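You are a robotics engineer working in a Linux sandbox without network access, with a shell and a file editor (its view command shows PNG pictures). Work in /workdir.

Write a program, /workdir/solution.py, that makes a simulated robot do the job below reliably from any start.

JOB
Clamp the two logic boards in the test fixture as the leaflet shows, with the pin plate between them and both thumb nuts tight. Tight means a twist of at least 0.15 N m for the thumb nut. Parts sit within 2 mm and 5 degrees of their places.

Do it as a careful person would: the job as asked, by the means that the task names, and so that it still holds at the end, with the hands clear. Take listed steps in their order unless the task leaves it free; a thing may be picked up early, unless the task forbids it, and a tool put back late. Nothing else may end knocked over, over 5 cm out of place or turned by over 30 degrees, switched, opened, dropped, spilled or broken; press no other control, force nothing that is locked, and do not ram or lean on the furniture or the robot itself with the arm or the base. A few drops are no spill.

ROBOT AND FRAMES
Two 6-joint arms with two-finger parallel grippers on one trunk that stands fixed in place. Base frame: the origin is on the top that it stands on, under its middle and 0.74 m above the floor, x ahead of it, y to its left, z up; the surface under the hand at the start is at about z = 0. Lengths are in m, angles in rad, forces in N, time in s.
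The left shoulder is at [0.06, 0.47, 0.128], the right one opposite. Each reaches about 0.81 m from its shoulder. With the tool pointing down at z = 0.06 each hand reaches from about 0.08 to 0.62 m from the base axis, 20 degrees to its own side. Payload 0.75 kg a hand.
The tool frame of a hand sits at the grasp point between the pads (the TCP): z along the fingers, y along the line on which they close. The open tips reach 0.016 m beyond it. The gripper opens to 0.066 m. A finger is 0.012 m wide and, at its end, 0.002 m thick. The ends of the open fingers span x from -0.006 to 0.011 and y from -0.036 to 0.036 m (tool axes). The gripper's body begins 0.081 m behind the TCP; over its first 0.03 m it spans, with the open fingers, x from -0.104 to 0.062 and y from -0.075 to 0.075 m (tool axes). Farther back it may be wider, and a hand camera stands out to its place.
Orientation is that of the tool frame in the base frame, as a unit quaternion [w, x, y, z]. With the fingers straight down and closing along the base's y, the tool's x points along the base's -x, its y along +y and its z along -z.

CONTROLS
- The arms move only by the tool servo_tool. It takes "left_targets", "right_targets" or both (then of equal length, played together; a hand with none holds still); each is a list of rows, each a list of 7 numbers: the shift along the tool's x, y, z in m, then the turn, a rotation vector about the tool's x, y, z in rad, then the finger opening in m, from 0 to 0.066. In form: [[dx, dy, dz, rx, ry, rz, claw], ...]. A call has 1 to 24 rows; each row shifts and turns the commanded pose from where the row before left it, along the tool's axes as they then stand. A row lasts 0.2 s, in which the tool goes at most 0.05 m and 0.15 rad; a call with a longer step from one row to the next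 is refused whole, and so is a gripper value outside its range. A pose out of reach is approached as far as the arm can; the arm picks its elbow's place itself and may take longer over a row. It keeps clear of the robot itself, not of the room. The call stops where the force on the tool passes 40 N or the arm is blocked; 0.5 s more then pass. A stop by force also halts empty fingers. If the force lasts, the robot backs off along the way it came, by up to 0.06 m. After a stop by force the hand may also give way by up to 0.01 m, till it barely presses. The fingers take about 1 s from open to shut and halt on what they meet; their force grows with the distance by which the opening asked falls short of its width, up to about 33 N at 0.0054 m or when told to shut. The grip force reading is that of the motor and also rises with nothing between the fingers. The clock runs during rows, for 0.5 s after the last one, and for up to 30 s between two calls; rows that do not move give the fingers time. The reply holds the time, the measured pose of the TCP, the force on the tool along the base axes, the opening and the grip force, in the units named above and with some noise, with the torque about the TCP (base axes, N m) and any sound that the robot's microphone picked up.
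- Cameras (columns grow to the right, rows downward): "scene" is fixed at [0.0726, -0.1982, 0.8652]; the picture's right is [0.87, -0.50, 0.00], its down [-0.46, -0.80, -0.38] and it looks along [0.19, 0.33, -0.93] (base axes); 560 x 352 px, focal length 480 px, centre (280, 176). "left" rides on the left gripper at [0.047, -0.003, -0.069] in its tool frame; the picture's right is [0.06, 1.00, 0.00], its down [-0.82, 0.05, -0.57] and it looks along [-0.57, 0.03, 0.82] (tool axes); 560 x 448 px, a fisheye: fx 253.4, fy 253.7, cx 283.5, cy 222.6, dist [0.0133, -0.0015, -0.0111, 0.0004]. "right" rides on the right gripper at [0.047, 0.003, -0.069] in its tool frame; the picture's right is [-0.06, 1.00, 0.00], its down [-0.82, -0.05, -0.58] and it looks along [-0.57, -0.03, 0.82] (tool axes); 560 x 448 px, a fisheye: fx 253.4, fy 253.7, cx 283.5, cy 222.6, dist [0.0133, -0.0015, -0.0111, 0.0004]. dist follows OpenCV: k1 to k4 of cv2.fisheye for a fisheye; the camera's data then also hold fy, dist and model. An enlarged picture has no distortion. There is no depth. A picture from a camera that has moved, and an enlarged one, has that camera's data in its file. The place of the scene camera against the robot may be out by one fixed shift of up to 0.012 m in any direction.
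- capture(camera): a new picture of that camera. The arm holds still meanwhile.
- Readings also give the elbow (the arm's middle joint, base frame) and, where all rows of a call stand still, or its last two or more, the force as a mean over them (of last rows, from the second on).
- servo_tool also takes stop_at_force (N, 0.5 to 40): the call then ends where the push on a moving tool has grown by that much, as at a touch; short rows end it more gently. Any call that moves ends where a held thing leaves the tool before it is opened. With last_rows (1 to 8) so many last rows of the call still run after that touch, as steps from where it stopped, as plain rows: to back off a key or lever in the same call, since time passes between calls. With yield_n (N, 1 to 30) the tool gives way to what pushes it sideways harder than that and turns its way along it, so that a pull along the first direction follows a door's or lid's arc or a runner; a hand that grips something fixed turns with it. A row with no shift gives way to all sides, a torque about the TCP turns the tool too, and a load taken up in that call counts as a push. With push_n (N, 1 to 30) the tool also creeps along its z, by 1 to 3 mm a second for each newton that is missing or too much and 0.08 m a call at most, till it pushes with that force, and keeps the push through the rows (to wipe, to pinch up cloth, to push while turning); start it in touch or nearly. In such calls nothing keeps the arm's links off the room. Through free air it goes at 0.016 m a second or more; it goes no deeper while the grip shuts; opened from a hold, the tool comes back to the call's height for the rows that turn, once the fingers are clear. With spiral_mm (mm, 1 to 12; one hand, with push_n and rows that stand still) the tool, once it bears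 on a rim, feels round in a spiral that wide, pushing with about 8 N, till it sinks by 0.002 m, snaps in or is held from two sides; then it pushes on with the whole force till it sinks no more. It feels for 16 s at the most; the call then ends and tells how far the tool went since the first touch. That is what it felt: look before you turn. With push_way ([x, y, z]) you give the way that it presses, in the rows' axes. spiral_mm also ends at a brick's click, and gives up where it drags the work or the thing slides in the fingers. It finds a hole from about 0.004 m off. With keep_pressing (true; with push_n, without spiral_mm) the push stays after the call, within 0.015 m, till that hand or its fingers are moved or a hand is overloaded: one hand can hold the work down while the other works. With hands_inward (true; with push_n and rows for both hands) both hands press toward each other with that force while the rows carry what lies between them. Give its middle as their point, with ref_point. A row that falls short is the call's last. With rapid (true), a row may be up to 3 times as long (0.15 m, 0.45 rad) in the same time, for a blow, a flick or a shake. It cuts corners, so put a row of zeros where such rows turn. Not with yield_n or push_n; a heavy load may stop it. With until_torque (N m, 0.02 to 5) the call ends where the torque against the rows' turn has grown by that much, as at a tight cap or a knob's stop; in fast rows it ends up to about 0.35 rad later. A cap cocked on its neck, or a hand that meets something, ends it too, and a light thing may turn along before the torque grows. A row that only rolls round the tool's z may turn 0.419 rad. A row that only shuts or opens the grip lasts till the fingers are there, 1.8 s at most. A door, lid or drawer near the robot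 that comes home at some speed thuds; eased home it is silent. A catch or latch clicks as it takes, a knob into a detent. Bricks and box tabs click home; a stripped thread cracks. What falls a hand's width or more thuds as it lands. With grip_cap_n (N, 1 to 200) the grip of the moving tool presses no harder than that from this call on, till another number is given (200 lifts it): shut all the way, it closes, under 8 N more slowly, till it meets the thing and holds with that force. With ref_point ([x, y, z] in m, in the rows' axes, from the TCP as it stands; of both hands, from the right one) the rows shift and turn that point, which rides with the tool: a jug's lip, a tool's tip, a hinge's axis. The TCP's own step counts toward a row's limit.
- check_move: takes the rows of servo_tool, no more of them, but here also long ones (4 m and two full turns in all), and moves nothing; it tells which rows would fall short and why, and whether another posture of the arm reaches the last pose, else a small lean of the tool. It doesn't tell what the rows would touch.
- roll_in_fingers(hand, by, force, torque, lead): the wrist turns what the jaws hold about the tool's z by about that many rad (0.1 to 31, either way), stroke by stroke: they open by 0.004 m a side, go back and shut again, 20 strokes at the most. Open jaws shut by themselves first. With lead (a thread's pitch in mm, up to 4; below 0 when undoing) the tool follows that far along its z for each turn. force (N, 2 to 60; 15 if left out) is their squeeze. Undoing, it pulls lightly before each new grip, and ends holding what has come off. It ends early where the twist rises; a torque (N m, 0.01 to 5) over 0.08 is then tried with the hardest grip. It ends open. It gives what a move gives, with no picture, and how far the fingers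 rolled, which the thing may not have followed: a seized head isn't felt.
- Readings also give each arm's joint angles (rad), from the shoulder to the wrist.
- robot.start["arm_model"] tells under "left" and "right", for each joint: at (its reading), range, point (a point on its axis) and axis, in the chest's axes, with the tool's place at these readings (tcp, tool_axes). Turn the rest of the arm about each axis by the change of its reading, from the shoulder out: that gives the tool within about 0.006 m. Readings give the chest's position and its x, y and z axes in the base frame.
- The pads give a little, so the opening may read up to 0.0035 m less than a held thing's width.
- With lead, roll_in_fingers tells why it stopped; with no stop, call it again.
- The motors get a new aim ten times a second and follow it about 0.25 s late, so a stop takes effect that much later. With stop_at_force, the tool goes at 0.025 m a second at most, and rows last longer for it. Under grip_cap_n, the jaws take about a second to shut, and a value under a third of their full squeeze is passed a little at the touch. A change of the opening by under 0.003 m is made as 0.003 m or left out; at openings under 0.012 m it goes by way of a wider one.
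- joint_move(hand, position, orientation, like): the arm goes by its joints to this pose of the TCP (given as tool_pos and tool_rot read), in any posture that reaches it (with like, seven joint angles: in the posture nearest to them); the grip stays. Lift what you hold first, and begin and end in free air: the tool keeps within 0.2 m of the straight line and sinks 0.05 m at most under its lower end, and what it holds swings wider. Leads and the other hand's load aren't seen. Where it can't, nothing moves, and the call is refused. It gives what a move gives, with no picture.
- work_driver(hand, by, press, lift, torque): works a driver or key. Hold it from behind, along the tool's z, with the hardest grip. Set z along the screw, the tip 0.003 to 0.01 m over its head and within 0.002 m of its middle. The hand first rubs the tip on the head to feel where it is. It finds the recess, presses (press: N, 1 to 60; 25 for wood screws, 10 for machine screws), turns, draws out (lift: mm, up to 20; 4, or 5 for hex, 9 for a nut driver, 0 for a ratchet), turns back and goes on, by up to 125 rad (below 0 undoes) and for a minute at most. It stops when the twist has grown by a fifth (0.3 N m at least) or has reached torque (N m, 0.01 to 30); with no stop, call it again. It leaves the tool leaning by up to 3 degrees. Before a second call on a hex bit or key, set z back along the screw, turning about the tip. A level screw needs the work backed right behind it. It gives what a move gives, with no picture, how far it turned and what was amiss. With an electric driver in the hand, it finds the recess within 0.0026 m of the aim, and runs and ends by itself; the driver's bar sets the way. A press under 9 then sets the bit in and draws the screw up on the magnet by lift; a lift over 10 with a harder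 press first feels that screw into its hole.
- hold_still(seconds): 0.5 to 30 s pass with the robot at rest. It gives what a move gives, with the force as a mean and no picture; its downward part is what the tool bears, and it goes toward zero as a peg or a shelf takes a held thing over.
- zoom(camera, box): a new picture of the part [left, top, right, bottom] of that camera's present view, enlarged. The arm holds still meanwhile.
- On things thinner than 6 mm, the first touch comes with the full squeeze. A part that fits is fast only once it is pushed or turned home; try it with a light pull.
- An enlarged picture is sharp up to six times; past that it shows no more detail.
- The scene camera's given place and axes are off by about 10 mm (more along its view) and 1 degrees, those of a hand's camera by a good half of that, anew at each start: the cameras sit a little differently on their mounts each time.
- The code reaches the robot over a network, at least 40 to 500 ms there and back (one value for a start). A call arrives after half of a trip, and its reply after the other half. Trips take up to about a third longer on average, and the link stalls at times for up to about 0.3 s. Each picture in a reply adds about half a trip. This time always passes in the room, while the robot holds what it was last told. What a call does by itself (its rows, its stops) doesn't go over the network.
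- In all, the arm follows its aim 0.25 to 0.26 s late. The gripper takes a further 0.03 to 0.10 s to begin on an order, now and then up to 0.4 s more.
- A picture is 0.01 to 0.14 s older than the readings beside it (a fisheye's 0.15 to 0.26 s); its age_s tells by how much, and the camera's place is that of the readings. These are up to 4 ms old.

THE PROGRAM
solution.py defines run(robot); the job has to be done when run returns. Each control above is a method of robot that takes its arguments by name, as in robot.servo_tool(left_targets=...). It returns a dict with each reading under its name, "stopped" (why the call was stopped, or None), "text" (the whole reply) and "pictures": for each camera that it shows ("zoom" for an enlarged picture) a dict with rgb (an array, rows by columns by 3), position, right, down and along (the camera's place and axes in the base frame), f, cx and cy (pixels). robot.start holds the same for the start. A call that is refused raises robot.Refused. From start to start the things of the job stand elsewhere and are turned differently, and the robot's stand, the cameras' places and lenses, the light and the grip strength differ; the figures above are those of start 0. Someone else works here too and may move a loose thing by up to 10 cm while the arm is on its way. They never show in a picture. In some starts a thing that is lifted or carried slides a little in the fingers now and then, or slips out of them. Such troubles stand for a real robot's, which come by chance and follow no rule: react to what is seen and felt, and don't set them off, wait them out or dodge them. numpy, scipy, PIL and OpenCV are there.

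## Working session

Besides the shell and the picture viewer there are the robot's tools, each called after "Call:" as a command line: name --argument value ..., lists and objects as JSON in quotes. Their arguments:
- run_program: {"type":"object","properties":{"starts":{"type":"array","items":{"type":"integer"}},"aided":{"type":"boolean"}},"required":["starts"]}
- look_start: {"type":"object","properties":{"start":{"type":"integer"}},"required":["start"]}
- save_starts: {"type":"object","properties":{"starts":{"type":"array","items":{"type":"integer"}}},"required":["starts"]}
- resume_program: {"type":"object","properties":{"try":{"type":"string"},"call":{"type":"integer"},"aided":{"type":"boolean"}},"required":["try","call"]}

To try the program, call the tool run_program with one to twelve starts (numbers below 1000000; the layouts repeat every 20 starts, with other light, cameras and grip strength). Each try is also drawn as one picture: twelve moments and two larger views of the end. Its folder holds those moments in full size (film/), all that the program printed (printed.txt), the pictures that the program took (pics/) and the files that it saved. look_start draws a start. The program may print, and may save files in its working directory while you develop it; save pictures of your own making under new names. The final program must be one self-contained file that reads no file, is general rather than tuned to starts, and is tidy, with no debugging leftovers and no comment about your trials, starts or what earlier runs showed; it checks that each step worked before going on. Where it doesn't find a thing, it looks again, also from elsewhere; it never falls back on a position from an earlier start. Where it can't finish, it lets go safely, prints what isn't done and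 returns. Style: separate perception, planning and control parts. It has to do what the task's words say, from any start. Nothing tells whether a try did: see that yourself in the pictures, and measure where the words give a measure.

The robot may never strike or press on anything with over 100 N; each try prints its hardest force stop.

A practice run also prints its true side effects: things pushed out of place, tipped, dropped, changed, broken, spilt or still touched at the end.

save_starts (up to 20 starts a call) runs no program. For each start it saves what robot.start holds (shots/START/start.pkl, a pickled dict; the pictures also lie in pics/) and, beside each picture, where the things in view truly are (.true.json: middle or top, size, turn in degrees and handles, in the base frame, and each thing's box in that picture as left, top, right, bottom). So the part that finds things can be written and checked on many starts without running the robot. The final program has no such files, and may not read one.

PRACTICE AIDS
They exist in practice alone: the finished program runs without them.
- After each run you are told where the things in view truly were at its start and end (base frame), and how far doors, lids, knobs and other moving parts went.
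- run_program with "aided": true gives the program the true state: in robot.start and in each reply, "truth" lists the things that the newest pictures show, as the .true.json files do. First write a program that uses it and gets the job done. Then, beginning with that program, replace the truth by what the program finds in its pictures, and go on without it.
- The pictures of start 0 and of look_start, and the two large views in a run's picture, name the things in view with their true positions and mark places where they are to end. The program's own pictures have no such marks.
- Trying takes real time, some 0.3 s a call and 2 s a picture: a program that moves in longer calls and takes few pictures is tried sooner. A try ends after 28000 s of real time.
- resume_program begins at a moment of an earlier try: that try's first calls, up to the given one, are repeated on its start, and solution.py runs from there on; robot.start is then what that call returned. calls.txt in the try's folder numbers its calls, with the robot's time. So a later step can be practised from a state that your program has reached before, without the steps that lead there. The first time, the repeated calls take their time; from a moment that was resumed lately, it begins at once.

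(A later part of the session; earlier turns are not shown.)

View /workdir/runs/034_start2003/film.png

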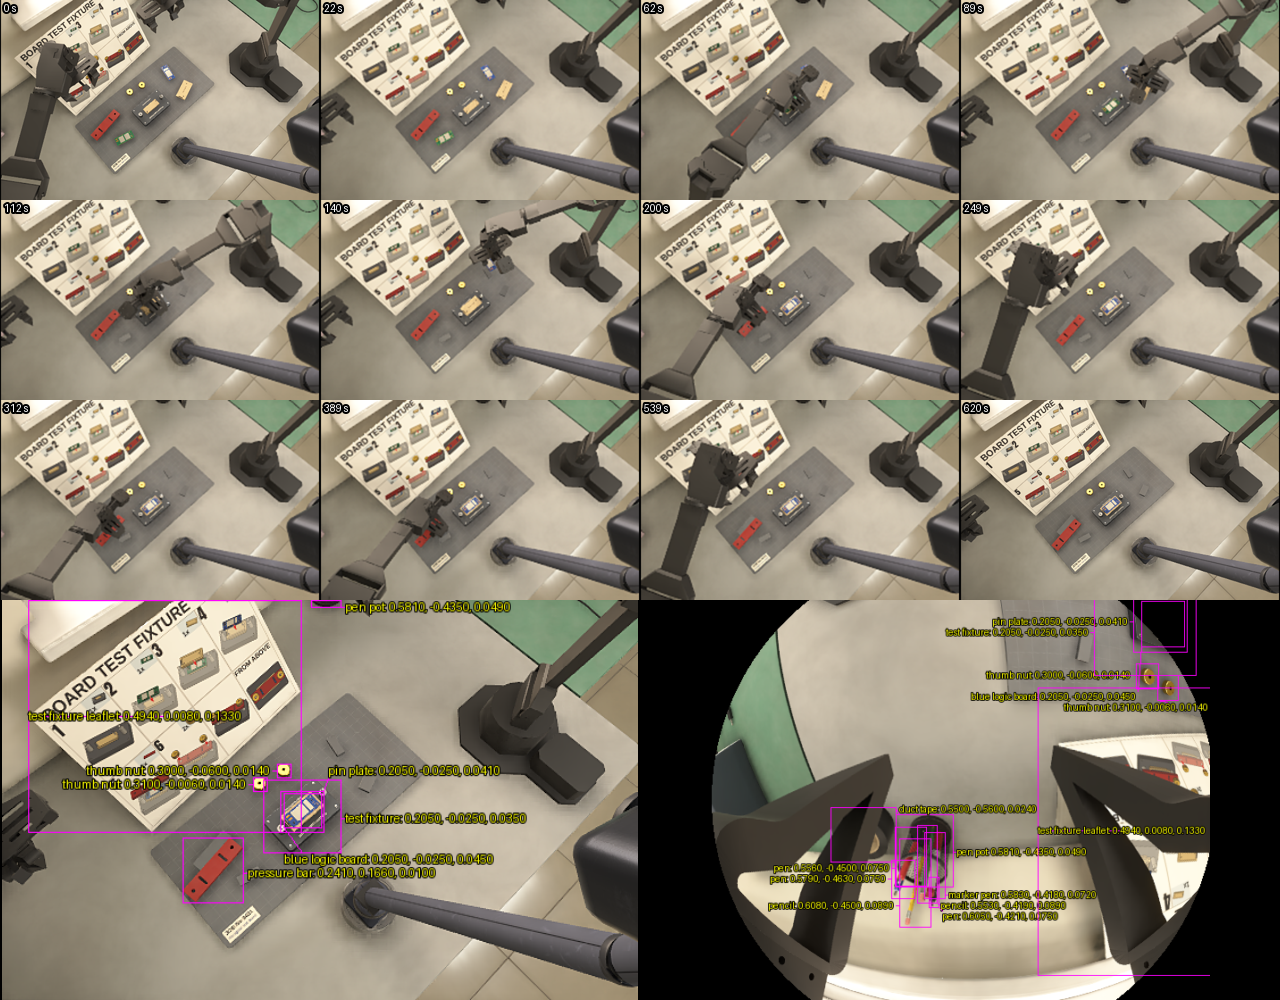

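```bash
cd /workdir; cat src/40_job.py
```

```text
# ======================================================================================
# The job
# ======================================================================================

ATTEMPTS = 12
TOUCH = 3.0             # N
PITCH = 1.0 * MM
THREAD_START = STUD_TOP - 3.3 * MM
RUN_DOWN_TWIST = 0.10   # N m; a nut that resists this much has met the bar
TIGHT_TWIST = 0.15      # N m
AIMED_TWIST = 0.23      # N m


class Job:
    def __init__(self, robot):
        self.hands = [Hand(robot, side) for side in ('right', 'left')]
        self.bench = Bench(self.hands)
        self.tried = []         # the plans that were begun for the present step
        self.home = None        # where the part of this step last lay level
        self.held = None        # its pose in the tool's frame while it is carried
        self.to_do = [GREEN, PLATE, BLUE, BAR, NUT, NUT]

    def run(self):
        try:
            for hand in self.hands:
                hand.jump(hand.own_side(*PARKING))
            for hand in self.hands:
                self.bench.survey(hand)
            while self.to_do:
                self.persist(self.to_do[0])
                self.to_do.pop(0)
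        except Trouble as trouble:
            print(f'Gave up: {trouble}. Not done:', ', '.join(part.name for part in self.to_do))
        else:
            print('Done: the boards are clamped and both thumb nuts are tight.')
        self.clear_hands()

    def persist(self, part):
        """Does one step of the leaflet, starting it afresh whenever something goes wrong."""
        self.tried, self.home, fixture_lost = [], None, False
        for _ in range(ATTEMPTS):
            try:
                self.let_go()
                if fixture_lost:
                    self.bench.search_fixture(self.bench.active)
                    fixture_lost = False
                return self.mount_part(part) if part.turns else self.mount_nut()
            except Trouble as trouble:
                print(f'{part.name}: {trouble}')
                fixture_lost |= isinstance(trouble, FixtureLost)
        raise Trouble(f'the {part.name} would not go on')

    def clear_hands(self):
        for step in (self.let_go, lambda: self.bench.use(None)):
            try:
                step()
            except Trouble as trouble:
                print(f'While clearing the hands: {trouble}')

    def let_go(self):
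        """Puts down what is carried, frees the fingers and lifts the hand clear."""
        hand = self.bench.active
        if hand is None:
            return
        if self.held is not None and self.grips(hand, self.tried[-1].thing.part):
            self.put_down(self.tried[-1])
        self.held = None
        if hand.opening == 0 and hand.width > 2 * MM:
            hand.set_opening(min(hand.width + 10 * MM, FULL_OPENING))
        hand.rise()

    # ----------------------------------------------------------------------------------
    # Taking and placing
    # ----------------------------------------------------------------------------------

    @staticmethod
    def grips(hand, part):
        return hand.opening == 0 and 0.8 * part.size[1] < hand.width < part.size[1] + 2 * MM

    def close_on(self, hand, part):
        hand.set_opening(0)
        if not self.grips(hand, part):
            raise Trouble('the fingers did not close on it')

    @staticmethod
    def reach(hand, tool, sideways, upward):
        hand.settle(tool, sideways, upward)
        if hand.blocked:
            raise Trouble('something is in the way')

    def approach(self, part, places):
        """Brings a hand over a loose part, and gives a plan that suits how the part lies now."""
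        for _ in range(6):
            self.bench.search(part)
            plan = choose_plan(self.hands, self.bench.lying(part), places, self.bench.loose, self.tried)
            hand, thing, expected = plan.hand, plan.thing, plan.thing.frame
            self.bench.use(hand)
            hand.opening = FULL_OPENING
            hand.travel(plan.lookout())
            thing.frame = self.bench.identify(hand, part, expected)
            if thing.frame is None:
                self.bench.loose.remove(thing)
            elif apart(thing.frame, expected) < 20 * MM and np.linalg.norm(gap(expected, thing.frame)[3:]) < 15 * DEG:
                self.tried.append(plan)
                return plan
        raise Trouble('it does not stay where it was seen')

    def take(self, plan):
        """Grips a loose part, lifts it a little and measures how it lies in the fingers."""
        hand, thing, part = plan.hand, plan.thing, plan.thing.part
        self.bench.loose.remove(thing)
        hand.opening = clear_opening(part)
        base, middle = gripped_as(part, thing.frame), middle_of(part, thing.frame)
        highest = STUD_TOP if room_at([middle], hand.fixture, []) < 18 * MM else DECK
        hover = max(middle[2] + part.size[2] / 2 + 8 * MM, hand.ground + highest + 4 * MM)
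        self.reach(hand, base @ flat(z=hover - base[2, 3] - part.grip_height) @ plan.grip, 2 * MM, 3 * MM)
        thing.frame = self.bench.follow(hand, part, thing.frame)
        if self.home is None or (tilt_of(thing.frame) < 6 * DEG and thing.frame[2, 3] < hand.ground + 14 * MM):
            self.home = levelled(thing.frame)
        if not self.straddle(plan):
            self.drag_clear(plan)
            raise Trouble('there was no room for the fingers')
        self.close_on(hand, part)
        self.held = inverse(hand.tool) @ thing.frame
        self.held[1, 3] -= middle_of(part, self.held)[1]
        hand.lift(15 * MM)
        self.held = inverse(hand.tool) @ self.bench.follow(hand, part, hand.tool @ self.held)
        if tilt_of(plan.grip @ self.held) > 8 * DEG or (plan.grip @ self.held)[2, 3] < -8 * MM:
            raise Trouble('it sits badly in the fingers')

    @staticmethod
    def straddle(plan):
        """Lowers the fingers beside a part, closer to it if they meet something. Tells whether they got there."""
        hand, part = plan.hand, plan.thing.part
        base = gripped_as(part, plan.thing.frame)
        tool = base @ plan.grip
        beside = tool @ flat(z=min(part.grip_height - 2 * MM, 0))
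        if hand.lower(beside @ flat(z=-3 * MM)):
            hand.settle(beside, (1.2 if part.turns else 0.7) * MM, 1.2 * MM)
            if not hand.blocked and hand.lower(tool):
                return True
        hand.opening = part.size[1] + 3 * MM
        hand.lower(tool)
        return transform(inverse(base) @ hand.tool, (0, 0, TIP_REACH))[2] < 0.6 * part.size[2]

    def drag_clear(self, plan):
        """Sets the shut fingers on a part and draws it away from its neighbours."""
        hand, thing, part = plan.hand, plan.thing, plan.thing.part
        hand.rise()
        hand.set_opening(0)
        on_top = levelled(thing.frame) @ flat(z=part.size[2] - part.grip_height) @ plan.grip
        hand.travel(raised(on_top, DECK))
        hand.lower(raised(on_top, -5 * MM))
        hand.wipe(way_out(thing, hand.fixture, self.bench.loose), TOUCH)
        hand.lift(25 * MM)

    def put_down(self, plan):
        """Sets the carried part down where it last lay level, or else where it was taken."""
        hand, thing, part = plan.hand, plan.thing, plan.thing.part
        place = facing(part, self.home, thing.frame)
        if np.isinf(strain(hand, [release_pose(plan, self.held, raised(place, rise)) for rise in (0, TRAVEL_HEIGHT)])):
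            place = levelled(thing.frame)
        tool = release_pose(plan, self.held, place)
        overhang = place[2, 3] - transform(tool @ self.held, hull(part))[:, 2].min()
        hand.travel(tool @ flat(z=-overhang - 7 * MM))
        hand.lower(tool)
        self.bench.loose.append(Thing(part, place))

    def thread_on(self, plan, lowest):
        """Brings the carried part over its pins or studs and down them, to about this height."""
        hand, part = plan.hand, plan.thing.part

        def tool_at(height, aside=0.0):
            return hand.fixture @ flat(y=aside, z=height) @ plan.goal @ inverse(self.held)

        # From straight above, the bar would hide the fixture.
        hand.travel(tool_at(part.guide_top + (16 if part.turns else 30) * MM, 20 * MM * (part is BAR)))
        for _ in range(30):
            if not self.grips(hand, part):
                raise Trouble('it slipped out of the fingers')
            frame = self.bench.sight(hand, part, hand.tool @ self.held)
            self.held = inverse(hand.tool) @ frame
            relative = plan.from_goal(frame)
            height, off = relative[2, 3], misplacement(part, relative)
            floor = max(lowest, part.ledge + 1.5 * MM + TIP_REACH - (tool_at(0)[2, 3] - hand.ground))
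            if height < floor + 1.2 * MM and off < 1.5 * MM:
                self.held = None
                return frame
            if hand.pressing > TOUCH and height < part.guide_top + 3 * MM:
                hand.lift(2.5 * MM)
                hand.settle(tool_at(height + 2.5 * MM), 0.5 * MM, 1.5 * MM, free=height > part.guide_top - 1 * MM)
            elif height > part.guide_top + 8 * MM or (height > part.guide_top and off > 0.9 * MM):
                self.reach(hand, tool_at(part.guide_top + 3.5 * MM), 0.6 * MM, 1.5 * MM)
            else:
                step = height - 5 * MM if height < part.guide_top - 1 * MM else part.guide_top - 3.5 * MM
                hand.move(tool_at(max(step, floor - 0.5 * MM)), stride=3 * MM, free=False)
        raise Trouble('it does not go down its guides')

    @staticmethod
    def draw_back(hand, part):
        hand.set_opening(clear_opening(part))
        hand.lift(25 * MM)

    def mount_part(self, part):
        plan = self.approach(part, [flat()])
        hand, seat = plan.hand, raised(plan.goal, part.seat)
        if is_seated(part, plan.from_goal(plan.thing.frame)):
            self.bench.loose.remove(plan.thing)
        else:
            self.take(plan)
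            self.thread_on(plan, part.seat + 0.5 * MM)
            self.draw_back(hand, part)
            hand.set_opening(FULL_OPENING)
        frame = self.bench.sight(hand, part, hand.fixture @ seat)
        if not is_seated(part, plan.from_goal(frame)):
            self.bench.loose.append(Thing(part, frame))
            raise Trouble('it is not on its seat')
        self.bench.placed.append(Thing(part, seat))

    # ----------------------------------------------------------------------------------
    # The thumb nuts
    # ----------------------------------------------------------------------------------

    def mount_nut(self):
        """Starts a nut on a free stud, or goes on with one that is started, and screws it tight."""
        studs = [flat(x=side * STUD_X * MM) for side in (-1, 1)]
        free = [stud for stud in studs if not any(apart(stud, thing.frame) < 10 * MM for thing in self.bench.placed)]
        plan = self.approach(NUT, free)
        hand, nut = plan.hand, plan.thing
        if is_threaded(NUT, plan.from_goal(nut.frame)):
            nut.frame = self.bench.sight(hand, NUT, nut.frame)
            self.regrip(hand, nut)
        else:
            self.take(plan)
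            nut.frame = self.thread_on(plan, THREAD_START)
            self.bench.loose.append(nut)
        self.tighten(hand, nut, self.run_down(hand, nut))
        self.bench.loose.remove(nut)
        self.bench.placed.append(Thing(NUT, raised(plan.goal, NUT.seat)))
        self.draw_back(hand, NUT)

    def regrip(self, hand, nut):
        """Opens, turns the wrist back and grips the nut again on the wrist's axis."""
        hand.set_opening(clear_opening(NUT) + 2 * MM)
        hand.roll(-STROKE - hand.wrist)
        nut.frame = self.bench.follow(hand, NUT, levelled(nut.frame))
        self.reach(hand, flat(*nut.frame[:3, 3], yaw_of(hand.tool)) @ grip_pose(NUT, 0), 0.9 * MM, 1.3 * MM)
        self.close_on(hand, NUT)

    def run_down(self, hand, nut):
        """Turns the nut until it meets the bar. Gives the twist that it takes while it runs free."""
        def clearance():
            return nut.frame[2, 3] - hand.ground - NUT.seat

        drags = []
        for _ in range(14):
            step, resists = 0.26 if clearance() < 3 * MM else 1.3, False
            while hand.wrist < STROKE - 0.1 and not resists:
                hand.roll(min(step, STROKE - hand.wrist), PITCH)
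                resists = hand.twists_over(RUN_DOWN_TWIST)
                drags.append(min(hand.twist, 0.05))
            self.regrip(hand, nut)
            if resists and clearance() < 2 * MM:
                return np.median(drags)
        raise Trouble('it does not run down the stud')

    def tighten(self, hand, nut, drag):
        """Turns on in small steps, with a fresh grip whenever the fingers begin to slip."""
        peaks = []
        for _ in range(5):
            start, width, peak = hand.tool, hand.width, 0.0
            for _ in range(14):
                hand.roll(0.05)
                peak = max(peak, hand.twist - drag)
                if peak > AIMED_TWIST or apart(start, hand.tool) > 1.5 * MM or hand.width < width - 1.5 * MM:
                    break
            peaks.append(peak)
            if sum(peak > AIMED_TWIST for peak in peaks) == 2:
                break
            self.regrip(hand, nut)
        if sorted(peaks)[-2] < TIGHT_TWIST + 0.02:
            raise Trouble('it does not come tight')


def run(robot):
    Job(robot).run()
```

```bash
cd /workdir; cat src/00_head.py src/20_planning.py
```

```text
"""Clamps two logic boards and the pin plate in the test fixture and tightens both thumb nuts.

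The file has six parts: geometry, perception, planning, control, the bench and the job itself.
Poses are 4 x 4 matrices. A thing's own frame lies in the middle of its underside, x along
its length (ports at -x) and z up. Lengths are in m unless multiplied by MM.
"""
from dataclasses import dataclass
from itertools import product

import cv2
import numpy as np
from scipy.spatial.transform import Rotation

MM = 1e-3
DEG = np.pi / 180


# ======================================================================================
# Geometry
# ======================================================================================

def rotation(vector):
    return Rotation.from_rotvec(vector).as_matrix()


def rotation_vector(matrix):
    return Rotation.from_matrix(matrix).as_rotvec()


def pose(turn=np.eye(3), place=(0, 0, 0)):
    result = np.eye(4)
    result[:3, :3], result[:3, 3] = turn, place
    return result


def flat(x=0.0, y=0.0, z=0.0, yaw=0.0):
    """A level pose."""
    return pose(rotation([0, 0, yaw]), (x, y, z))


def inverse(frame):
    return pose(frame[:3, :3].T, -frame[:3, :3].T @ frame[:3, 3])


def transform(frame, points):
    return np.asarray(points) @ frame[:3, :3].T + frame[:3, 3]


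def nudge(step):
    """The pose made of a shift and a rotation vector."""
    return pose(rotation(step[3:]), step[:3])


def difference(start, end):
    """The shift and rotation vector that lead from one pose to another, in the first one's axes."""
    change = inverse(start) @ end
    return np.r_[change[:3, 3], rotation_vector(change[:3, :3])]


def yaw_of(frame):
    return np.arctan2(frame[1, 0], frame[0, 0])


def tilt_of(frame):
    return np.arccos(np.clip(frame[2, 2], -1, 1))


def levelled(frame):
    return flat(*frame[:3, 3], yaw_of(frame))


def raised(frame, height):
    return flat(z=height) @ frame


def tilted(frame, degrees, pivot):
    """A pose turned about its own x and y, round a point on its z."""
    return frame @ flat(z=pivot) @ pose(rotation(np.r_[degrees, 0] * DEG)) @ flat(z=-pivot)


def apart(one, other):
    """The level distance between two poses."""
    return np.linalg.norm(one[:2, 3] - other[:2, 3])


def wrap(angle, period=2 * np.pi):
    return (angle + period / 2) % period - period / 2


# ======================================================================================
# Planning: kinematics, paths and grips
# ======================================================================================

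class Trouble(Exception):
    """A step did not work out."""


class FixtureLost(Trouble):
    """The fixture is not where it was."""


def gap(start, end):
    """The shift and rotation vector that lead from one pose to another, in the base's axes."""
    return np.r_[end[:3, 3] - start[:3, 3], rotation_vector(end[:3, :3] @ start[:3, :3].T)]


def bearing(start, end):
    return np.arctan2(end[1] - start[1], end[0] - start[0])


class Chain:
    """An arm's kinematics, from the model in robot.start."""

    def __init__(self, start, side):
        model = start['arm_model'][side]
        self.used = [i for i, axis in enumerate(model['axis']) if any(axis)]
        chest = pose(Rotation.from_matrix(np.transpose(start['chest axes'])).as_matrix(), start['chest position'])
        self.points = transform(chest, np.array(model['point'])[self.used])
        self.axes = np.array(model['axis'])[self.used] @ chest[:3, :3].T
        self.axes /= np.linalg.norm(self.axes, axis=1)[:, None]
        self.home = np.array(model['at'])[self.used]
        self.limits = np.array(model['range'])[self.used]
        self.tool = chest @ pose(Rotation.from_matrix(np.transpose(model['tool_axes'])).as_matrix(), model['tcp'])
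        self.shoulder = self.points[1]

    def forward(self, joints):
        """The tool's pose and its Jacobian (base axes)."""
        frame, points, axes = np.eye(4), [], []
        turns = Rotation.from_rotvec(self.axes * (joints - self.home)[:, None]).as_matrix()
        for turn, point, axis in zip(turns, self.points, self.axes):
            points.append(transform(frame, point))
            axes.append(frame[:3, :3] @ axis)
            frame = frame @ pose(turn, point - turn @ point)
        frame = frame @ self.tool
        return frame, np.hstack([np.cross(axes, frame[:3, 3] - np.array(points)), axes]).T

    def follow(self, target, joints):
        """The joint angles near the given ones that reach a pose, or None."""
        for _ in range(30):
            frame, jacobian = self.forward(joints)
            error = gap(frame, target)
            if np.abs(error).max() < 1e-5:
                return joints
            step = np.linalg.solve(jacobian.T @ jacobian + 1e-6 * np.eye(6), jacobian.T @ error)
            joints = joints + step * min(1, 0.4 / np.abs(step).max())
        return None

    def solve(self, target, margin=0.03):
        """The elbow-up joint angles that reach a pose and keep this far from their limits, or None."""
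        seed = self.home.copy()
        swing = bearing(self.shoulder, target[:3, 3]) - bearing(self.shoulder, self.tool[:3, 3])
        seed[0] += wrap(swing) * self.axes[0, 2]
        seed[5] += wrap(yaw_of(target) - yaw_of(self.tool) - swing) * self.axes[5, 2]
        joints = self.follow(target, seed)
        if joints is None:
            return None
        joints[5] = wrap(joints[5])
        inside = (joints > self.limits[:, 0] + margin) & (joints < self.limits[:, 1] - margin)
        return joints if inside.all() else None

    def within_reach(self, target):
        """A pose, drawn in a little toward the shoulder if it lies too far out."""
        inward = (self.shoulder - target[:3, 3]) * (1, 1, 0)
        nearer = (pose(place=share * inward) @ target for share in (0, 0.02, 0.05, 0.1))
        return next((frame for frame in nearer if self.solve(frame) is not None), target)

    def path(self, joints, target, stride):
        """Joint angles, row by row, that take the tool along a straight line and ease in and out."""
        end = self.solve(target)
        if end is None:
            raise Trouble('a pose is out of reach')
        start = self.forward(joints)[0]
        shift = target[:3, 3] - start[:3, 3]
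        turn = max(np.abs(end - joints).max(), abs(end[0] - joints[0]) + abs(end[5] - joints[5]))
        count = int(max(np.linalg.norm(shift) / stride, turn / 0.085)) + 1
        steps = []
        for time in np.arange(1, count + 1) / count:
            share = time * time * (3 - 2 * time)
            between = joints + share * (end - joints)
            steps.append(self.follow(pose(self.forward(between)[0][:3, :3], start[:3, 3] + share * shift), between))
            if steps[-1] is None:
                raise Trouble('a path leaves the reach of the arm')
        return steps

    def yaw_for_roll(self, place, roll):
        """The yaw that the tool has, pointing down at a place, with the wrist rolled this far."""
        return bearing(self.shoulder, place) + np.pi - roll


POINTING_DOWN = pose(np.diag([1.0, -1.0, -1.0]))
TRAVEL_HEIGHT = 95 * MM     # of the TCP over the fixture's foot
STROKE = 2.6                # the wrist turns a nut from -STROKE to STROKE
MOST_LEAN = 20 * DEG        # of the gripper over the bench, so that its body clears the studs
FIXTURE_SIZE = (132 * MM, 80 * MM)
GRIPPER_BODY = [(x, y, -81 * MM) for x in (-104 * MM, 62 * MM) for y in (-75 * MM, 75 * MM)]
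# The studs and pins, each as a point on its axis and its radius.
UPRIGHTS = np.array([(x, 0, 42, 7) for x in (-STUD_X, STUD_X)] + [(x, y, 42, 2) for x, y in PINS]) * MM


def grip_pose(part, yaw, pitch=0.0):
    """The tool's pose in the frame of a part that it holds. A round part lies on the wrist's axis."""
    tip = (TIP_MIDDLE if part.turns else 0, 0, TIP_REACH)
    return (flat(z=part.grip_height, yaw=yaw) @ POINTING_DOWN
            @ pose(rotation([0, pitch, 0])) @ pose(place=np.negative(tip)))


def gripped_as(part, frame):
    """The pose that the grip assumes for a part: its own, or if it leans too far, one round its lower edge."""
    axis = np.cross(frame[:3, 2], (0, 0, 1))
    turn = rotation(axis / (np.linalg.norm(axis) + 1e-9) * max(tilt_of(frame) - MOST_LEAN, 0)) @ frame[:3, :3]
    depth = part.size[2] / 2 + part.size[1] / 2 * abs(turn[:, 2] @ frame[:3, 1])
    return pose(turn, middle_of(part, frame)) @ flat(z=-depth)


def clear_opening(part):
    """The opening with which the fingers pass on both sides of a part."""
    return part.size[1] + 12 * MM


def strain(hand, tools):
    """How awkward these tool poses are for an arm; infinite if one is out of reach."""
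    total = 0.0
    for tool in tools:
        joints = hand.chain.solve(hand.as_read(tool), margin=0.12)
        if joints is None:
            return np.inf
        total += 0.1 / joints[2] + 0.02 * joints[5] ** 2
    return total / len(tools)


def room_at(points, fixture, things):
    """How far the nearest of these points is, sideways, from the fixture and from other things."""
    outlines = [(FIXTURE_SIZE, fixture)] + [(thing.part.size[:2], thing.frame) for thing in things]
    return min((np.abs(transform(inverse(frame), points)[:, :2]) - np.divide(size, 2)).max(1).min()
               for size, frame in outlines)


def room_at_uprights(tool, opening, fixture):
    """How far the fingers stay from the fixture's studs and pins, sideways."""
    x, y, _ = transform(inverse(tool) @ fixture, UPRIGHTS[:, :3]).T
    beside = np.maximum(np.abs(x - 2 * MM) - 11 * MM, np.abs(np.abs(y) - opening / 2 - 3 * MM) - 8 * MM)
    return (beside - UPRIGHTS[:, 3]).min()


def crowding(tool, opening, fixture, things):
    """How near the fingers come to other things, and how far the gripper leaves the work area."""
    fingers = transform(tool, [(x, side * (opening / 2 + out), TIP_REACH) for side in (-1, 1)
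                               for x, out in ((-7 * MM, 3 * MM), (12 * MM, 8 * MM))])
    overhang = np.linalg.norm(transform(tool, GRIPPER_BODY)[:, :2] - fixture[:2, 3], axis=1).max() - 0.18
    return (np.clip(1 - room_at(fingers, fixture, things) / (10 * MM), 0, 2) + 3 * max(overhang, 0)
            + np.clip(1 - room_at_uprights(tool, opening, fixture) / (3 * MM), 0, 4))


def way_out(thing, fixture, things):
    """The short level shift that gives a hemmed-in thing the most room."""
    corners = hull(thing.part)
    points = transform(thing.frame, np.vstack([corners * (share, 1, 0) for share in (0, 0.5, 1)]))
    shifts = 25 * MM * circle(0, 0, 0, 1)[:, 0]
    return max(shifts, key=lambda shift: room_at(points + shift, fixture, things))


@dataclass
class Plan:
    hand: object
    thing: Thing
    grip: np.ndarray        # the tool in the part's frame
    goal: np.ndarray        # the part's place in the fixture's frame, at height 0

    def repeats(self, other):
        """Whether both plans bring the same hand to the fixture in the same way."""
        return self.hand is other.hand and np.allclose(self.goal @ self.grip, other.goal @ other.grip, atol=0.03)

    def lookout(self):
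        """The tool's pose, high over the part, from which it is looked at before the grip."""
        over = levelled(self.thing.frame) @ self.grip
        return raised(over, max(self.hand.ground + TRAVEL_HEIGHT - over[2, 3], 40 * MM))

    def from_goal(self, frame):
        """A pose of the hand's map, in the frame of the goal."""
        return inverse(self.hand.fixture @ self.goal) @ frame


def ways_to_place(hand, part, places):
    """The grips and goals among which a hand can choose, each with its cost."""
    for place in places:
        if part.turns:
            for aside, pitch, yaw, turn in product((0, -20, 20), (0, -8, 8, -16, 16), (0, np.pi), range(part.turns)):
                grip = flat(x=aside * MM) @ grip_pose(part, yaw, pitch * DEG)
                yield grip, place @ flat(yaw=turn * np.pi), abs(pitch * DEG) + abs(aside) / 40
        else:
            at_stud = hand.chain.yaw_for_roll((hand.fixture @ place)[:3, 3], -STROKE) - yaw_of(hand.fixture)
            for yaw in np.arange(0, 360, 30) * DEG:
                yield grip_pose(part, yaw), place @ flat(yaw=at_stud - yaw), 0.0


def is_threaded(part, relative):
    """Whether a pose, given in the frame of the part's goal, is on the pins or studs."""
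    return (np.hypot(*relative[:2, 3]) < 10 * MM and tilt_of(relative) < 15 * DEG
            and part.seat - 8 * MM < relative[2, 3] < part.guide_top + 8 * MM)


def choose_plan(hands, choices, places, things, failed):
    """The easiest way to bring one of these things to one of these places. One that is there goes first."""
    best, least = None, np.inf
    for hand, thing in product(hands, choices):
        part, others = thing.part, [other for other in things if other is not thing]
        start = gripped_as(part, thing.frame)
        for grip, goal, cost in ways_to_place(hand, part, places):
            plan = Plan(hand, thing, grip, goal)
            cost += 0.06 * sum(map(plan.repeats, failed)) ** 2
            if not is_threaded(part, plan.from_goal(thing.frame)):
                cost += 10 + crowding(start @ grip, clear_opening(part), hand.fixture, others)
            if cost < least:
                tools = [start @ grip, hand.fixture @ raised(goal, part.seat) @ grip]
                tools += [raised(tool, hand.ground + TRAVEL_HEIGHT - tool[2, 3]) for tool in tools]
                cost += strain(hand, tools) if np.isfinite(strain(hand, [plan.lookout()])) else np.inf
            if cost < least:
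                best, least = plan, cost
    if best is None:
        raise Trouble(f'neither hand can bring the {choices[0].part.name} to its place')
    return best


def release_pose(plan, held, place):
    """The tool's pose, turned as for the planned grip, that brings the middle of a held part to a place."""
    part, tool = plan.thing.part, place @ plan.grip
    return pose(place=middle_of(part, place) - middle_of(part, tool @ held)) @ tool


def misplacement(part, relative):
    """How far the worse end of a part lies from its goal, sideways."""
    ends = np.array([(side * 0.4 * part.size[0] * bool(part.turns), 0, 0) for side in (-1, 1)])
    turn = wrap(yaw_of(relative), 2 * np.pi / max(part.turns, 1))
    return np.linalg.norm(transform(flat(*relative[:2, 3], 0, turn), ends) - ends, axis=1).max()


def is_seated(part, relative):
    """Whether a pose, given in the frame of the part's goal, is the part's seat."""
    return (misplacement(part, relative) < 1.8 * MM and abs(relative[2, 3] - part.seat) < 2 * MM
            and tilt_of(relative) < 3.5 * DEG)
```

```bash
cd /workdir; cat src/30_control.py src/35_bench.py
```

```text
# ======================================================================================
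# Control: one arm with its gripper and its camera
# ======================================================================================

FULL_OPENING = 0.066
MAX_ROWS = 24
ROW_RESOLUTION = np.repeat([0.1 * MM, 0.01 * DEG], 3)
CONTACT = 6.5       # N; more than the joints' friction shows of itself in the upward force


class Arm:
    """Moves an arm by its readings, making up for the sag and the friction of its joints.

    A joint only follows once its aim trails or leads by some slack (the two rows below).
    The slack grows with the load, and is refined from where each free move ends.
    """
    SLACK = np.array([(-2.2, 0, -2.5, -2.5, -3, -3.5), (2.2, -3, -2, 2.5, 3, 3.5)]) * 1e-3
    SLACK_PER_REACH = np.array([(0, -63, -33, 0, 0, 0), (0, 0, 0, 0, 0, 0)]) * 1e-3
    STICKING = np.array([0.8, 2.0, 1.5, 1.5, 1.5, 2.0]) * 1e-3

    def __init__(self, robot, side):
        self.robot, self.side = robot, side
        self.chain = Chain(robot.start, side)
        self.slack = self.SLACK.copy()
        self.opening = FULL_OPENING
        self.sinking_force = 0.0        # the upward force reading while sinking through free air
        self._read(robot.start)
        self.command, self.command_known = self.reading, False

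    def _call(self, control, **arguments):
        try:
            return getattr(self.robot, control)(**arguments)
        except self.robot.Refused as refusal:
            raise Trouble(f'{control} was refused: {refusal}') from refusal

    def _read(self, reply):
        w, x, y, z = reply[self.side + '_tool_rot']
        self.reading = pose(Rotation.from_quat([x, y, z, w]).as_matrix(), reply[self.side + '_tool_pos'])
        angles = np.array(reply[self.side + '_joint angles'])[self.chain.used]
        joints = self.chain.follow(self.reading, angles)
        self.joints = angles if joints is None else joints
        self.width = reply[self.side + '_grip_width']
        self.force = np.array(reply[self.side + '_ft_force'])
        self.twist = -self.reading[:3, 2] @ reply[self.side + '_moment']

    @property
    def wrist(self):
        """How far the last joint is rolled about the tool's z."""
        return self.joints[5] * np.sign(self.chain.axes[5] @ self.chain.tool[:3, 2])

    @property
    def pressing(self):
        """The force with which the tool bears on what is under it."""
        return self.force[2] - self.sinking_force

    @property
    def blocked(self):
        return self.force[2] > CONTACT

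    def _aim(self, joints, ways=0.0):
        """The pose to command so that the joints come to these angles, each from its way (-1 to 1)."""
        reach = np.linalg.norm(self.chain.forward(joints)[0][:2, 3] - self.chain.shoulder[:2])
        trail, lead = self.slack + reach * self.SLACK_PER_REACH
        return self.chain.forward(joints + (lead + trail) / 2 + ways * np.maximum(lead - trail, 0) / 2)[0]

    def _play(self, aims):
        """Leads the commanded pose through these poses, one row each."""
        for first in range(0, len(aims), MAX_ROWS):
            rows, command = [], self.command
            for aim in aims[first:first + MAX_ROWS]:
                step = np.round(difference(command, aim) / ROW_RESOLUTION) * ROW_RESOLUTION
                command = command @ nudge(step)
                rows.append([*step.tolist(), self.opening])
            reply = self._call('servo_tool', **{self.side + '_targets': rows})
            self._read(reply)
            self.command = command
            if reply['stopped']:
                self.command, self.command_known = self.reading, False
                raise Trouble(f'the {self.side} arm {reply["stopped"]}')

    def go(self, target, stride=25 * MM, free=True):
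        """One straight move to a pose; `free` if nothing is meant to be touched on the way."""
        steps = [self.joints] + self.chain.path(self.joints, target, stride)
        ways = np.clip((np.array(steps[1:]) - ([steps[0]] + steps[:-2])) / self.STICKING, -1, 1)
        sinks = target[2, 3] < self.reading[2, 3] - 5 * MM
        self._play([self._aim(joints, way) for joints, way in zip(steps, [ways[min(1, len(ways) - 1)], *ways])])
        if free and self.command_known and not self.blocked:
            miss = np.clip(steps[-1] - self.joints, -0.012, 0.012)
            self.slack += 0.3 * miss * np.array([1 - ways[-1], 1 + ways[-1]]) / 2
            self.slack = np.clip(self.slack, self.SLACK - 0.02, self.SLACK + 0.02)
            if sinks:
                self.sinking_force = min(self.force[2], 2.5)

    def set_opening(self, opening):
        """Moves the fingers while the arm rests where it is."""
        self.opening = float(opening)
        self._play([self._aim(self.joints)] * 2)

    def roll(self, angle, pitch=0.0):
        """Turns the wrist, and follows a thread of this pitch."""
        count = int(abs(angle) / (0.14 if pitch else 0.41)) + 1
        turns = np.linspace(0, angle, count + 1)[1:]
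        self._play([self.command @ flat(z=pitch * turn / (2 * np.pi), yaw=turn) for turn in turns])

    def wipe(self, shift, force):
        """Draws the tool along by a shift (base axes) while it presses with this force."""
        rows = [[*(self.reading[:3, :3].T @ shift / 10).tolist(), 0, 0, 0, self.opening]] * 10
        self._read(self._call('servo_tool', push_n=force, **{self.side + '_targets': rows}))
        self.command, self.command_known = self.reading, False

    def twists_over(self, limit):
        """Whether the twist is over a limit in this reading and in the next."""
        if self.twist > limit:
            self.roll(0)
        return self.twist > limit

    def jump(self, target):
        """Goes to a pose by the joints, after which the commanded pose is known exactly."""
        joints = self.chain.solve(target)
        if joints is None:
            raise Trouble('a pose is out of reach')
        aim, like = self._aim(joints), np.zeros(7)
        like[self.chain.used] = joints
        x, y, z, w = Rotation.from_matrix(aim[:3, :3]).as_quat().tolist()
        reply = self._call('joint_move', hand=self.side, position=aim[:3, 3].tolist(), orientation=[w, x, y, z],
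                           like=like.tolist())
        self._read(reply)
        self.command, self.command_known = (self.reading, False) if reply['stopped'] else (aim, True)


class Hand(Arm):
    """An arm with its camera, and its own map of where the fixture is.

    The tool truly leans a few degrees from its reading. The map's poses have that taken out.
    """

    def __init__(self, robot, side):
        super().__init__(robot, side)
        picture = robot.start['pictures'][side]
        self.gain = colour_gain(picture['rgb'])
        self.lens = View(picture, self.gain)
        self.mount = inverse(self.lens.given) @ self.reading      # the tool in the camera's frame
        self.lean = np.eye(3)
        self.levelled_at = self.reading
        self.fixture = None
        self.lettering = None

    @property
    def tool(self):
        return pose(self.lean @ self.reading[:3, :3], self.reading[:3, 3])

    @property
    def camera(self):
        return self.tool @ inverse(self.mount)

    @property
    def ground(self):
        return 0.0 if self.fixture is None else self.fixture[2, 3]

    @property
    def lean_doubt(self):
        """How much the lean may have changed with the arm's posture since it was measured."""
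        change = gap(self.levelled_at, self.reading)
        return (0.1 + 3 * np.linalg.norm(change[:3]) + 0.4 * np.linalg.norm(change[3:])) * DEG

    def as_read(self, tool):
        return pose(self.lean.T @ tool[:3, :3], tool[:3, 3])

    def own_side(self, x, y, z, pitch):
        """The tool's pose at a place that is given for the left hand, pitched by so many degrees."""
        return tilted(flat(x, y * np.sign(self.chain.shoulder[1]), z, np.pi) @ POINTING_DOWN, (0, pitch), 0)

    def look(self, points=None):
        """A picture, enlarged round these points of the map if there are any."""
        if points is None:
            picture = self._call('capture', camera=self.side)['pictures'][self.side]
        else:
            box = self.lens.box_round(transform(inverse(self.camera), points))
            picture = self._call('zoom', camera=self.side, box=box)['pictures']['zoom']
        view = View(picture, self.gain)
        hide_fingers(view, self.mount, self.width)
        return view

    def level_by(self, seen):
        """Takes the fixture, given in the camera's frame, as the measure of what is level."""
        up = (self.camera @ seen)[:3, 2]
        self.lean = rotation(np.cross(up, (0, 0, 1))) @ self.lean
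        self.levelled_at = self.reading
        self.fixture = levelled(self.camera @ seen)

    def move(self, tool, **options):
        self.go(self.as_read(tool), **options)

    def lift(self, height):
        """Draws the tool straight up, from where it may touch something."""
        self.move(raised(self.tool, height), stride=8 * MM, free=False)

    def lower(self, tool):
        """Goes along the tool's z to a nearby pose in short steps. Tells whether it met nothing."""
        way = max((inverse(self.tool) @ tool)[2, 3], 0)
        for rest in np.linspace(way, 0, round(way / (3.5 * MM)) + 1)[1:]:
            self.move(tool @ flat(z=-rest), stride=3 * MM, free=False)
            if self.blocked:
                return False
        return True

    def rise(self):
        """Goes straight up until it is over everything on the bench."""
        missing = self.ground + TRAVEL_HEIGHT - self.tool[2, 3]
        if missing > 6 * MM:
            self.go(self.chain.within_reach(raised(self.reading, missing)), stride=12 * MM)
        if not self.command_known:
            self.jump(self.reading)

    def travel(self, tool):
        """Goes to a pose over the top of everything on the bench, more gently with something in the fingers."""
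        self.rise()
        missing = self.ground + TRAVEL_HEIGHT - tool[2, 3]
        self.move(raised(tool, max(missing, 0)), stride=(25 if self.opening else 14) * MM)
        if missing > 6 * MM:
            self.move(tool, stride=12 * MM)

    def settle(self, tool, sideways, upward, free=True):
        """Goes to a nearby pose and corrects until it is reached about this closely, or something is met."""
        for ease in np.r_[np.ones(5), np.linspace(1.1, 2, 7)]:
            miss = gap(self.tool, tool)
            if max(np.hypot(*miss[:2]) / sideways, abs(miss[2]) / upward, np.abs(miss[3:]).max() / (0.6 * DEG)) < ease:
                return
            self.move(raised(tool, -miss[2]) if abs(miss[2]) < upward / 2 else tool, stride=8 * MM, free=free)
            if self.blocked:
                return
# ======================================================================================
# The bench: looking for things and keeping track of them
# ======================================================================================

BENCH = ((0.0, 0.58), (-0.44, 0.44))
# Places of the left hand, each with the angle by which it looks back toward the trunk.
VANTAGES = ((0.26, 0.10, 0.29, 0), (0.22, 0.16, 0.22, 25), (0.32, 0.22, 0.20, 15), (0.27, 0.0, 0.19, 15),
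            (0.33, 0.12, 0.27, 0))
WORK_DEPTH = 0.14       # ahead of the fixture; beyond it, a drawing on the leaflet could pass for a part
PARKING = (0.34, 0.33, 0.25, 0)
FIXTURE_CORNERS = np.array([(x * 64 * MM, y * 38 * MM, DECK) for x, y in product((-1, 1), repeat=2)])
FINGER_SPACE = np.array(list(product((-20, 20), (-48, 48), (-20, 20)))) * MM
WANTED = {GREEN: 1, PLATE: 1, BLUE: 1, BAR: 1, NUT: 2}


class Bench:
    """What is known of the things. One hand at a time works over them; the other is parked."""

    def __init__(self, hands):
        self.hands = hands
        self.active = None
        self.loose = []         # things that lie about, in the map of the hand that saw them last
        self.placed = []        # things that are in place, in the fixture's frame

    def use(self, hand):
        if self.active not in (None, hand):
            self.active.travel(self.active.own_side(*PARKING))
        self.active = hand

    def lying(self, part):
        return [thing for thing in self.loose if thing.part is part]

    def lacking(self, part):
        return WANTED[part] - sum(thing.part is part for thing in self.loose + self.placed)

    def vantages(self, hand):
        """Takes a hand from one overview to the next."""
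        self.use(hand)
        for place in VANTAGES:
            hand.opening = FULL_OPENING
            hand.travel(hand.own_side(*place))
            yield hand.look()

    def survey(self, hand):
        """Finds where the hand's camera sits, the fixture and the loose parts."""
        for view in self.vantages(hand):
            fingers = find_tool(hand.look(transform(hand.tool, FINGER_SPACE)), hand.mount, hand.width)
            if fingers.holds():
                hand.mount = fingers.frame
                if self._find_fixture(hand, view):
                    self._note_parts(hand, view)
                    if self._study_fixture(hand):
                        return
        raise Trouble(f'the {hand.side} hand does not see the fixture')

    def search(self, part):
        """Looks round until at least one loose part of this kind is known."""
        for hand in sorted(self.hands, key=lambda hand: hand is not self.active):
            if not self.lying(part):
                for view in self.vantages(hand):
                    self._note_parts(hand, view)
                    if self.lying(part):
                        break
        if not self.lying(part):
            raise Trouble(f'the {part.name} is nowhere to be seen')

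    def search_fixture(self, hand):
        """Finds the fixture anew, and passes on to the other hand how it has moved."""
        before = hand.fixture
        if not any(self._find_fixture(hand, view) for view in self.vantages(hand)):
            raise Trouble('the fixture is nowhere to be seen')
        if apart(before, hand.fixture) > 12 * MM:
            for other in self.hands:
                if other is not hand:
                    other.fixture = other.fixture @ inverse(before) @ hand.fixture

    def _find_fixture(self, hand, view):
        """Finds the fixture in an overview, by its block or by the flat part that lies on top."""
        top = topmost(self.placed) or BLOCK
        height = hand.ground + top.seat
        for patch in spot(view, inverse(hand.camera) @ flat(z=height), top, BENCH)[:6]:
            close = hand.look(transform(raised(patch, hand.ground), 1.2 * FIXTURE_CORNERS))
            guess = inverse(hand.camera) @ raised(patch, height)
            if top is BLOCK:
                fit = acquire_fixture(close, guess)
            else:
                fit = find_part(close, top, guess)
                if fit is None:
                    continue
                frame = facing(top, hand.camera @ fit.frame, hand.fixture) @ flat(z=-top.seat)
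                fit = track_fixture(close, hand.lettering, inverse(hand.camera) @ frame, self.placed, 1 * DEG)
            if fit.holds(30):
                hand.level_by(fit.frame)
                return True
        return False

    def _study_fixture(self, hand):
        """Measures the bare fixture from where the hand will work, and learns its lettering."""
        over = hand.fixture @ flat(z=TRAVEL_HEIGHT - TIP_REACH + 4 * MM)
        grip, _, _ = min(ways_to_place(hand, GREEN, [flat()]), key=lambda way: strain(hand, [over @ way[0]]) + way[2])
        hand.travel(over @ grip)
        view = hand.look(transform(hand.fixture, FIXTURE_CORNERS))
        guess = inverse(hand.camera) @ hand.fixture
        for patch in spot(view, guess, BLOCK, ((-0.06, 0.06), (-0.05, 0.05))):
            fit = acquire_fixture(view, guess @ patch)
            if fit.holds():
                hand.level_by(fit.frame)
                hand.lettering = Lettering(view, fit.frame)
                return True
        return False

    def _note_parts(self, hand, view):
        height = hand.ground + 6 * MM
        for part in WANTED:
            for patch in spot(view, inverse(hand.camera) @ flat(z=height), part, BENCH)[:7]:
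                guess = raised(patch, height)
                if self.lacking(part) and not self._is_known(hand, part, guess):
                    frame = self.identify(hand, part, guess)
                    if frame is not None and not self._is_known(hand, part, frame):
                        self.loose.append(Thing(part, frame))

    def _is_known(self, hand, part, frame):
        known = [thing.frame for thing in self.lying(part)]
        known += [hand.fixture @ thing.frame for thing in self.placed if thing.part is part]
        return any(apart(frame, other) < 22 * MM for other in known)

    def identify(self, hand, part, guess):
        """The pose of a part that lies at about this place, or None."""
        view = hand.look(transform(guess, hull(part, 16 * MM)))
        fit = find_part(view, part, inverse(hand.camera) @ levelled(guess))
        if fit is None:
            return None
        frame = facing(part, hand.camera @ fit.frame, guess)
        if frame[0, 3] > hand.fixture[0, 3] + WORK_DEPTH:
            share, height, tilt = 0.85, 12 * MM, 10 * DEG
        else:
            share, height, tilt = 0.65, (80 if apart(frame, hand.fixture) < 100 * MM else 32) * MM, 60 * DEG
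        likely = fit.share > share and -25 * MM < frame[2, 3] - hand.ground < height and tilt_of(frame) < tilt
        return frame if likely else None

    @staticmethod
    def follow(hand, part, frame):
        """Measures a part whose pose is nearly known."""
        fit = fit_part(hand.look(transform(frame, hull(part, 8 * MM))), part, [inverse(hand.camera) @ frame])
        if not fit.holds():
            raise Trouble(f'lost sight of the {part.name}')
        return hand.camera @ fit.frame

    def sight(self, hand, part, frame):
        """Measures a part that is on or over the fixture, and the fixture from the same place."""
        seen = inverse(hand.camera) @ self.follow(hand, part, frame)
        view = hand.look(transform(hand.fixture, FIXTURE_CORNERS))
        view.hide(transform(seen, hull(part, 0.5 * MM)))
        fit = track_fixture(view, hand.lettering, inverse(hand.camera) @ hand.fixture, self.placed, hand.lean_doubt)
        just_measured = np.linalg.norm(gap(hand.levelled_at, hand.reading)[:3]) < 40 * MM
        if fit.holds(25):
            hand.level_by(fit.frame)
        elif fit.in_view > 40 or not just_measured:
            raise FixtureLost('lost sight of the fixture')
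        return hand.camera @ seen
```

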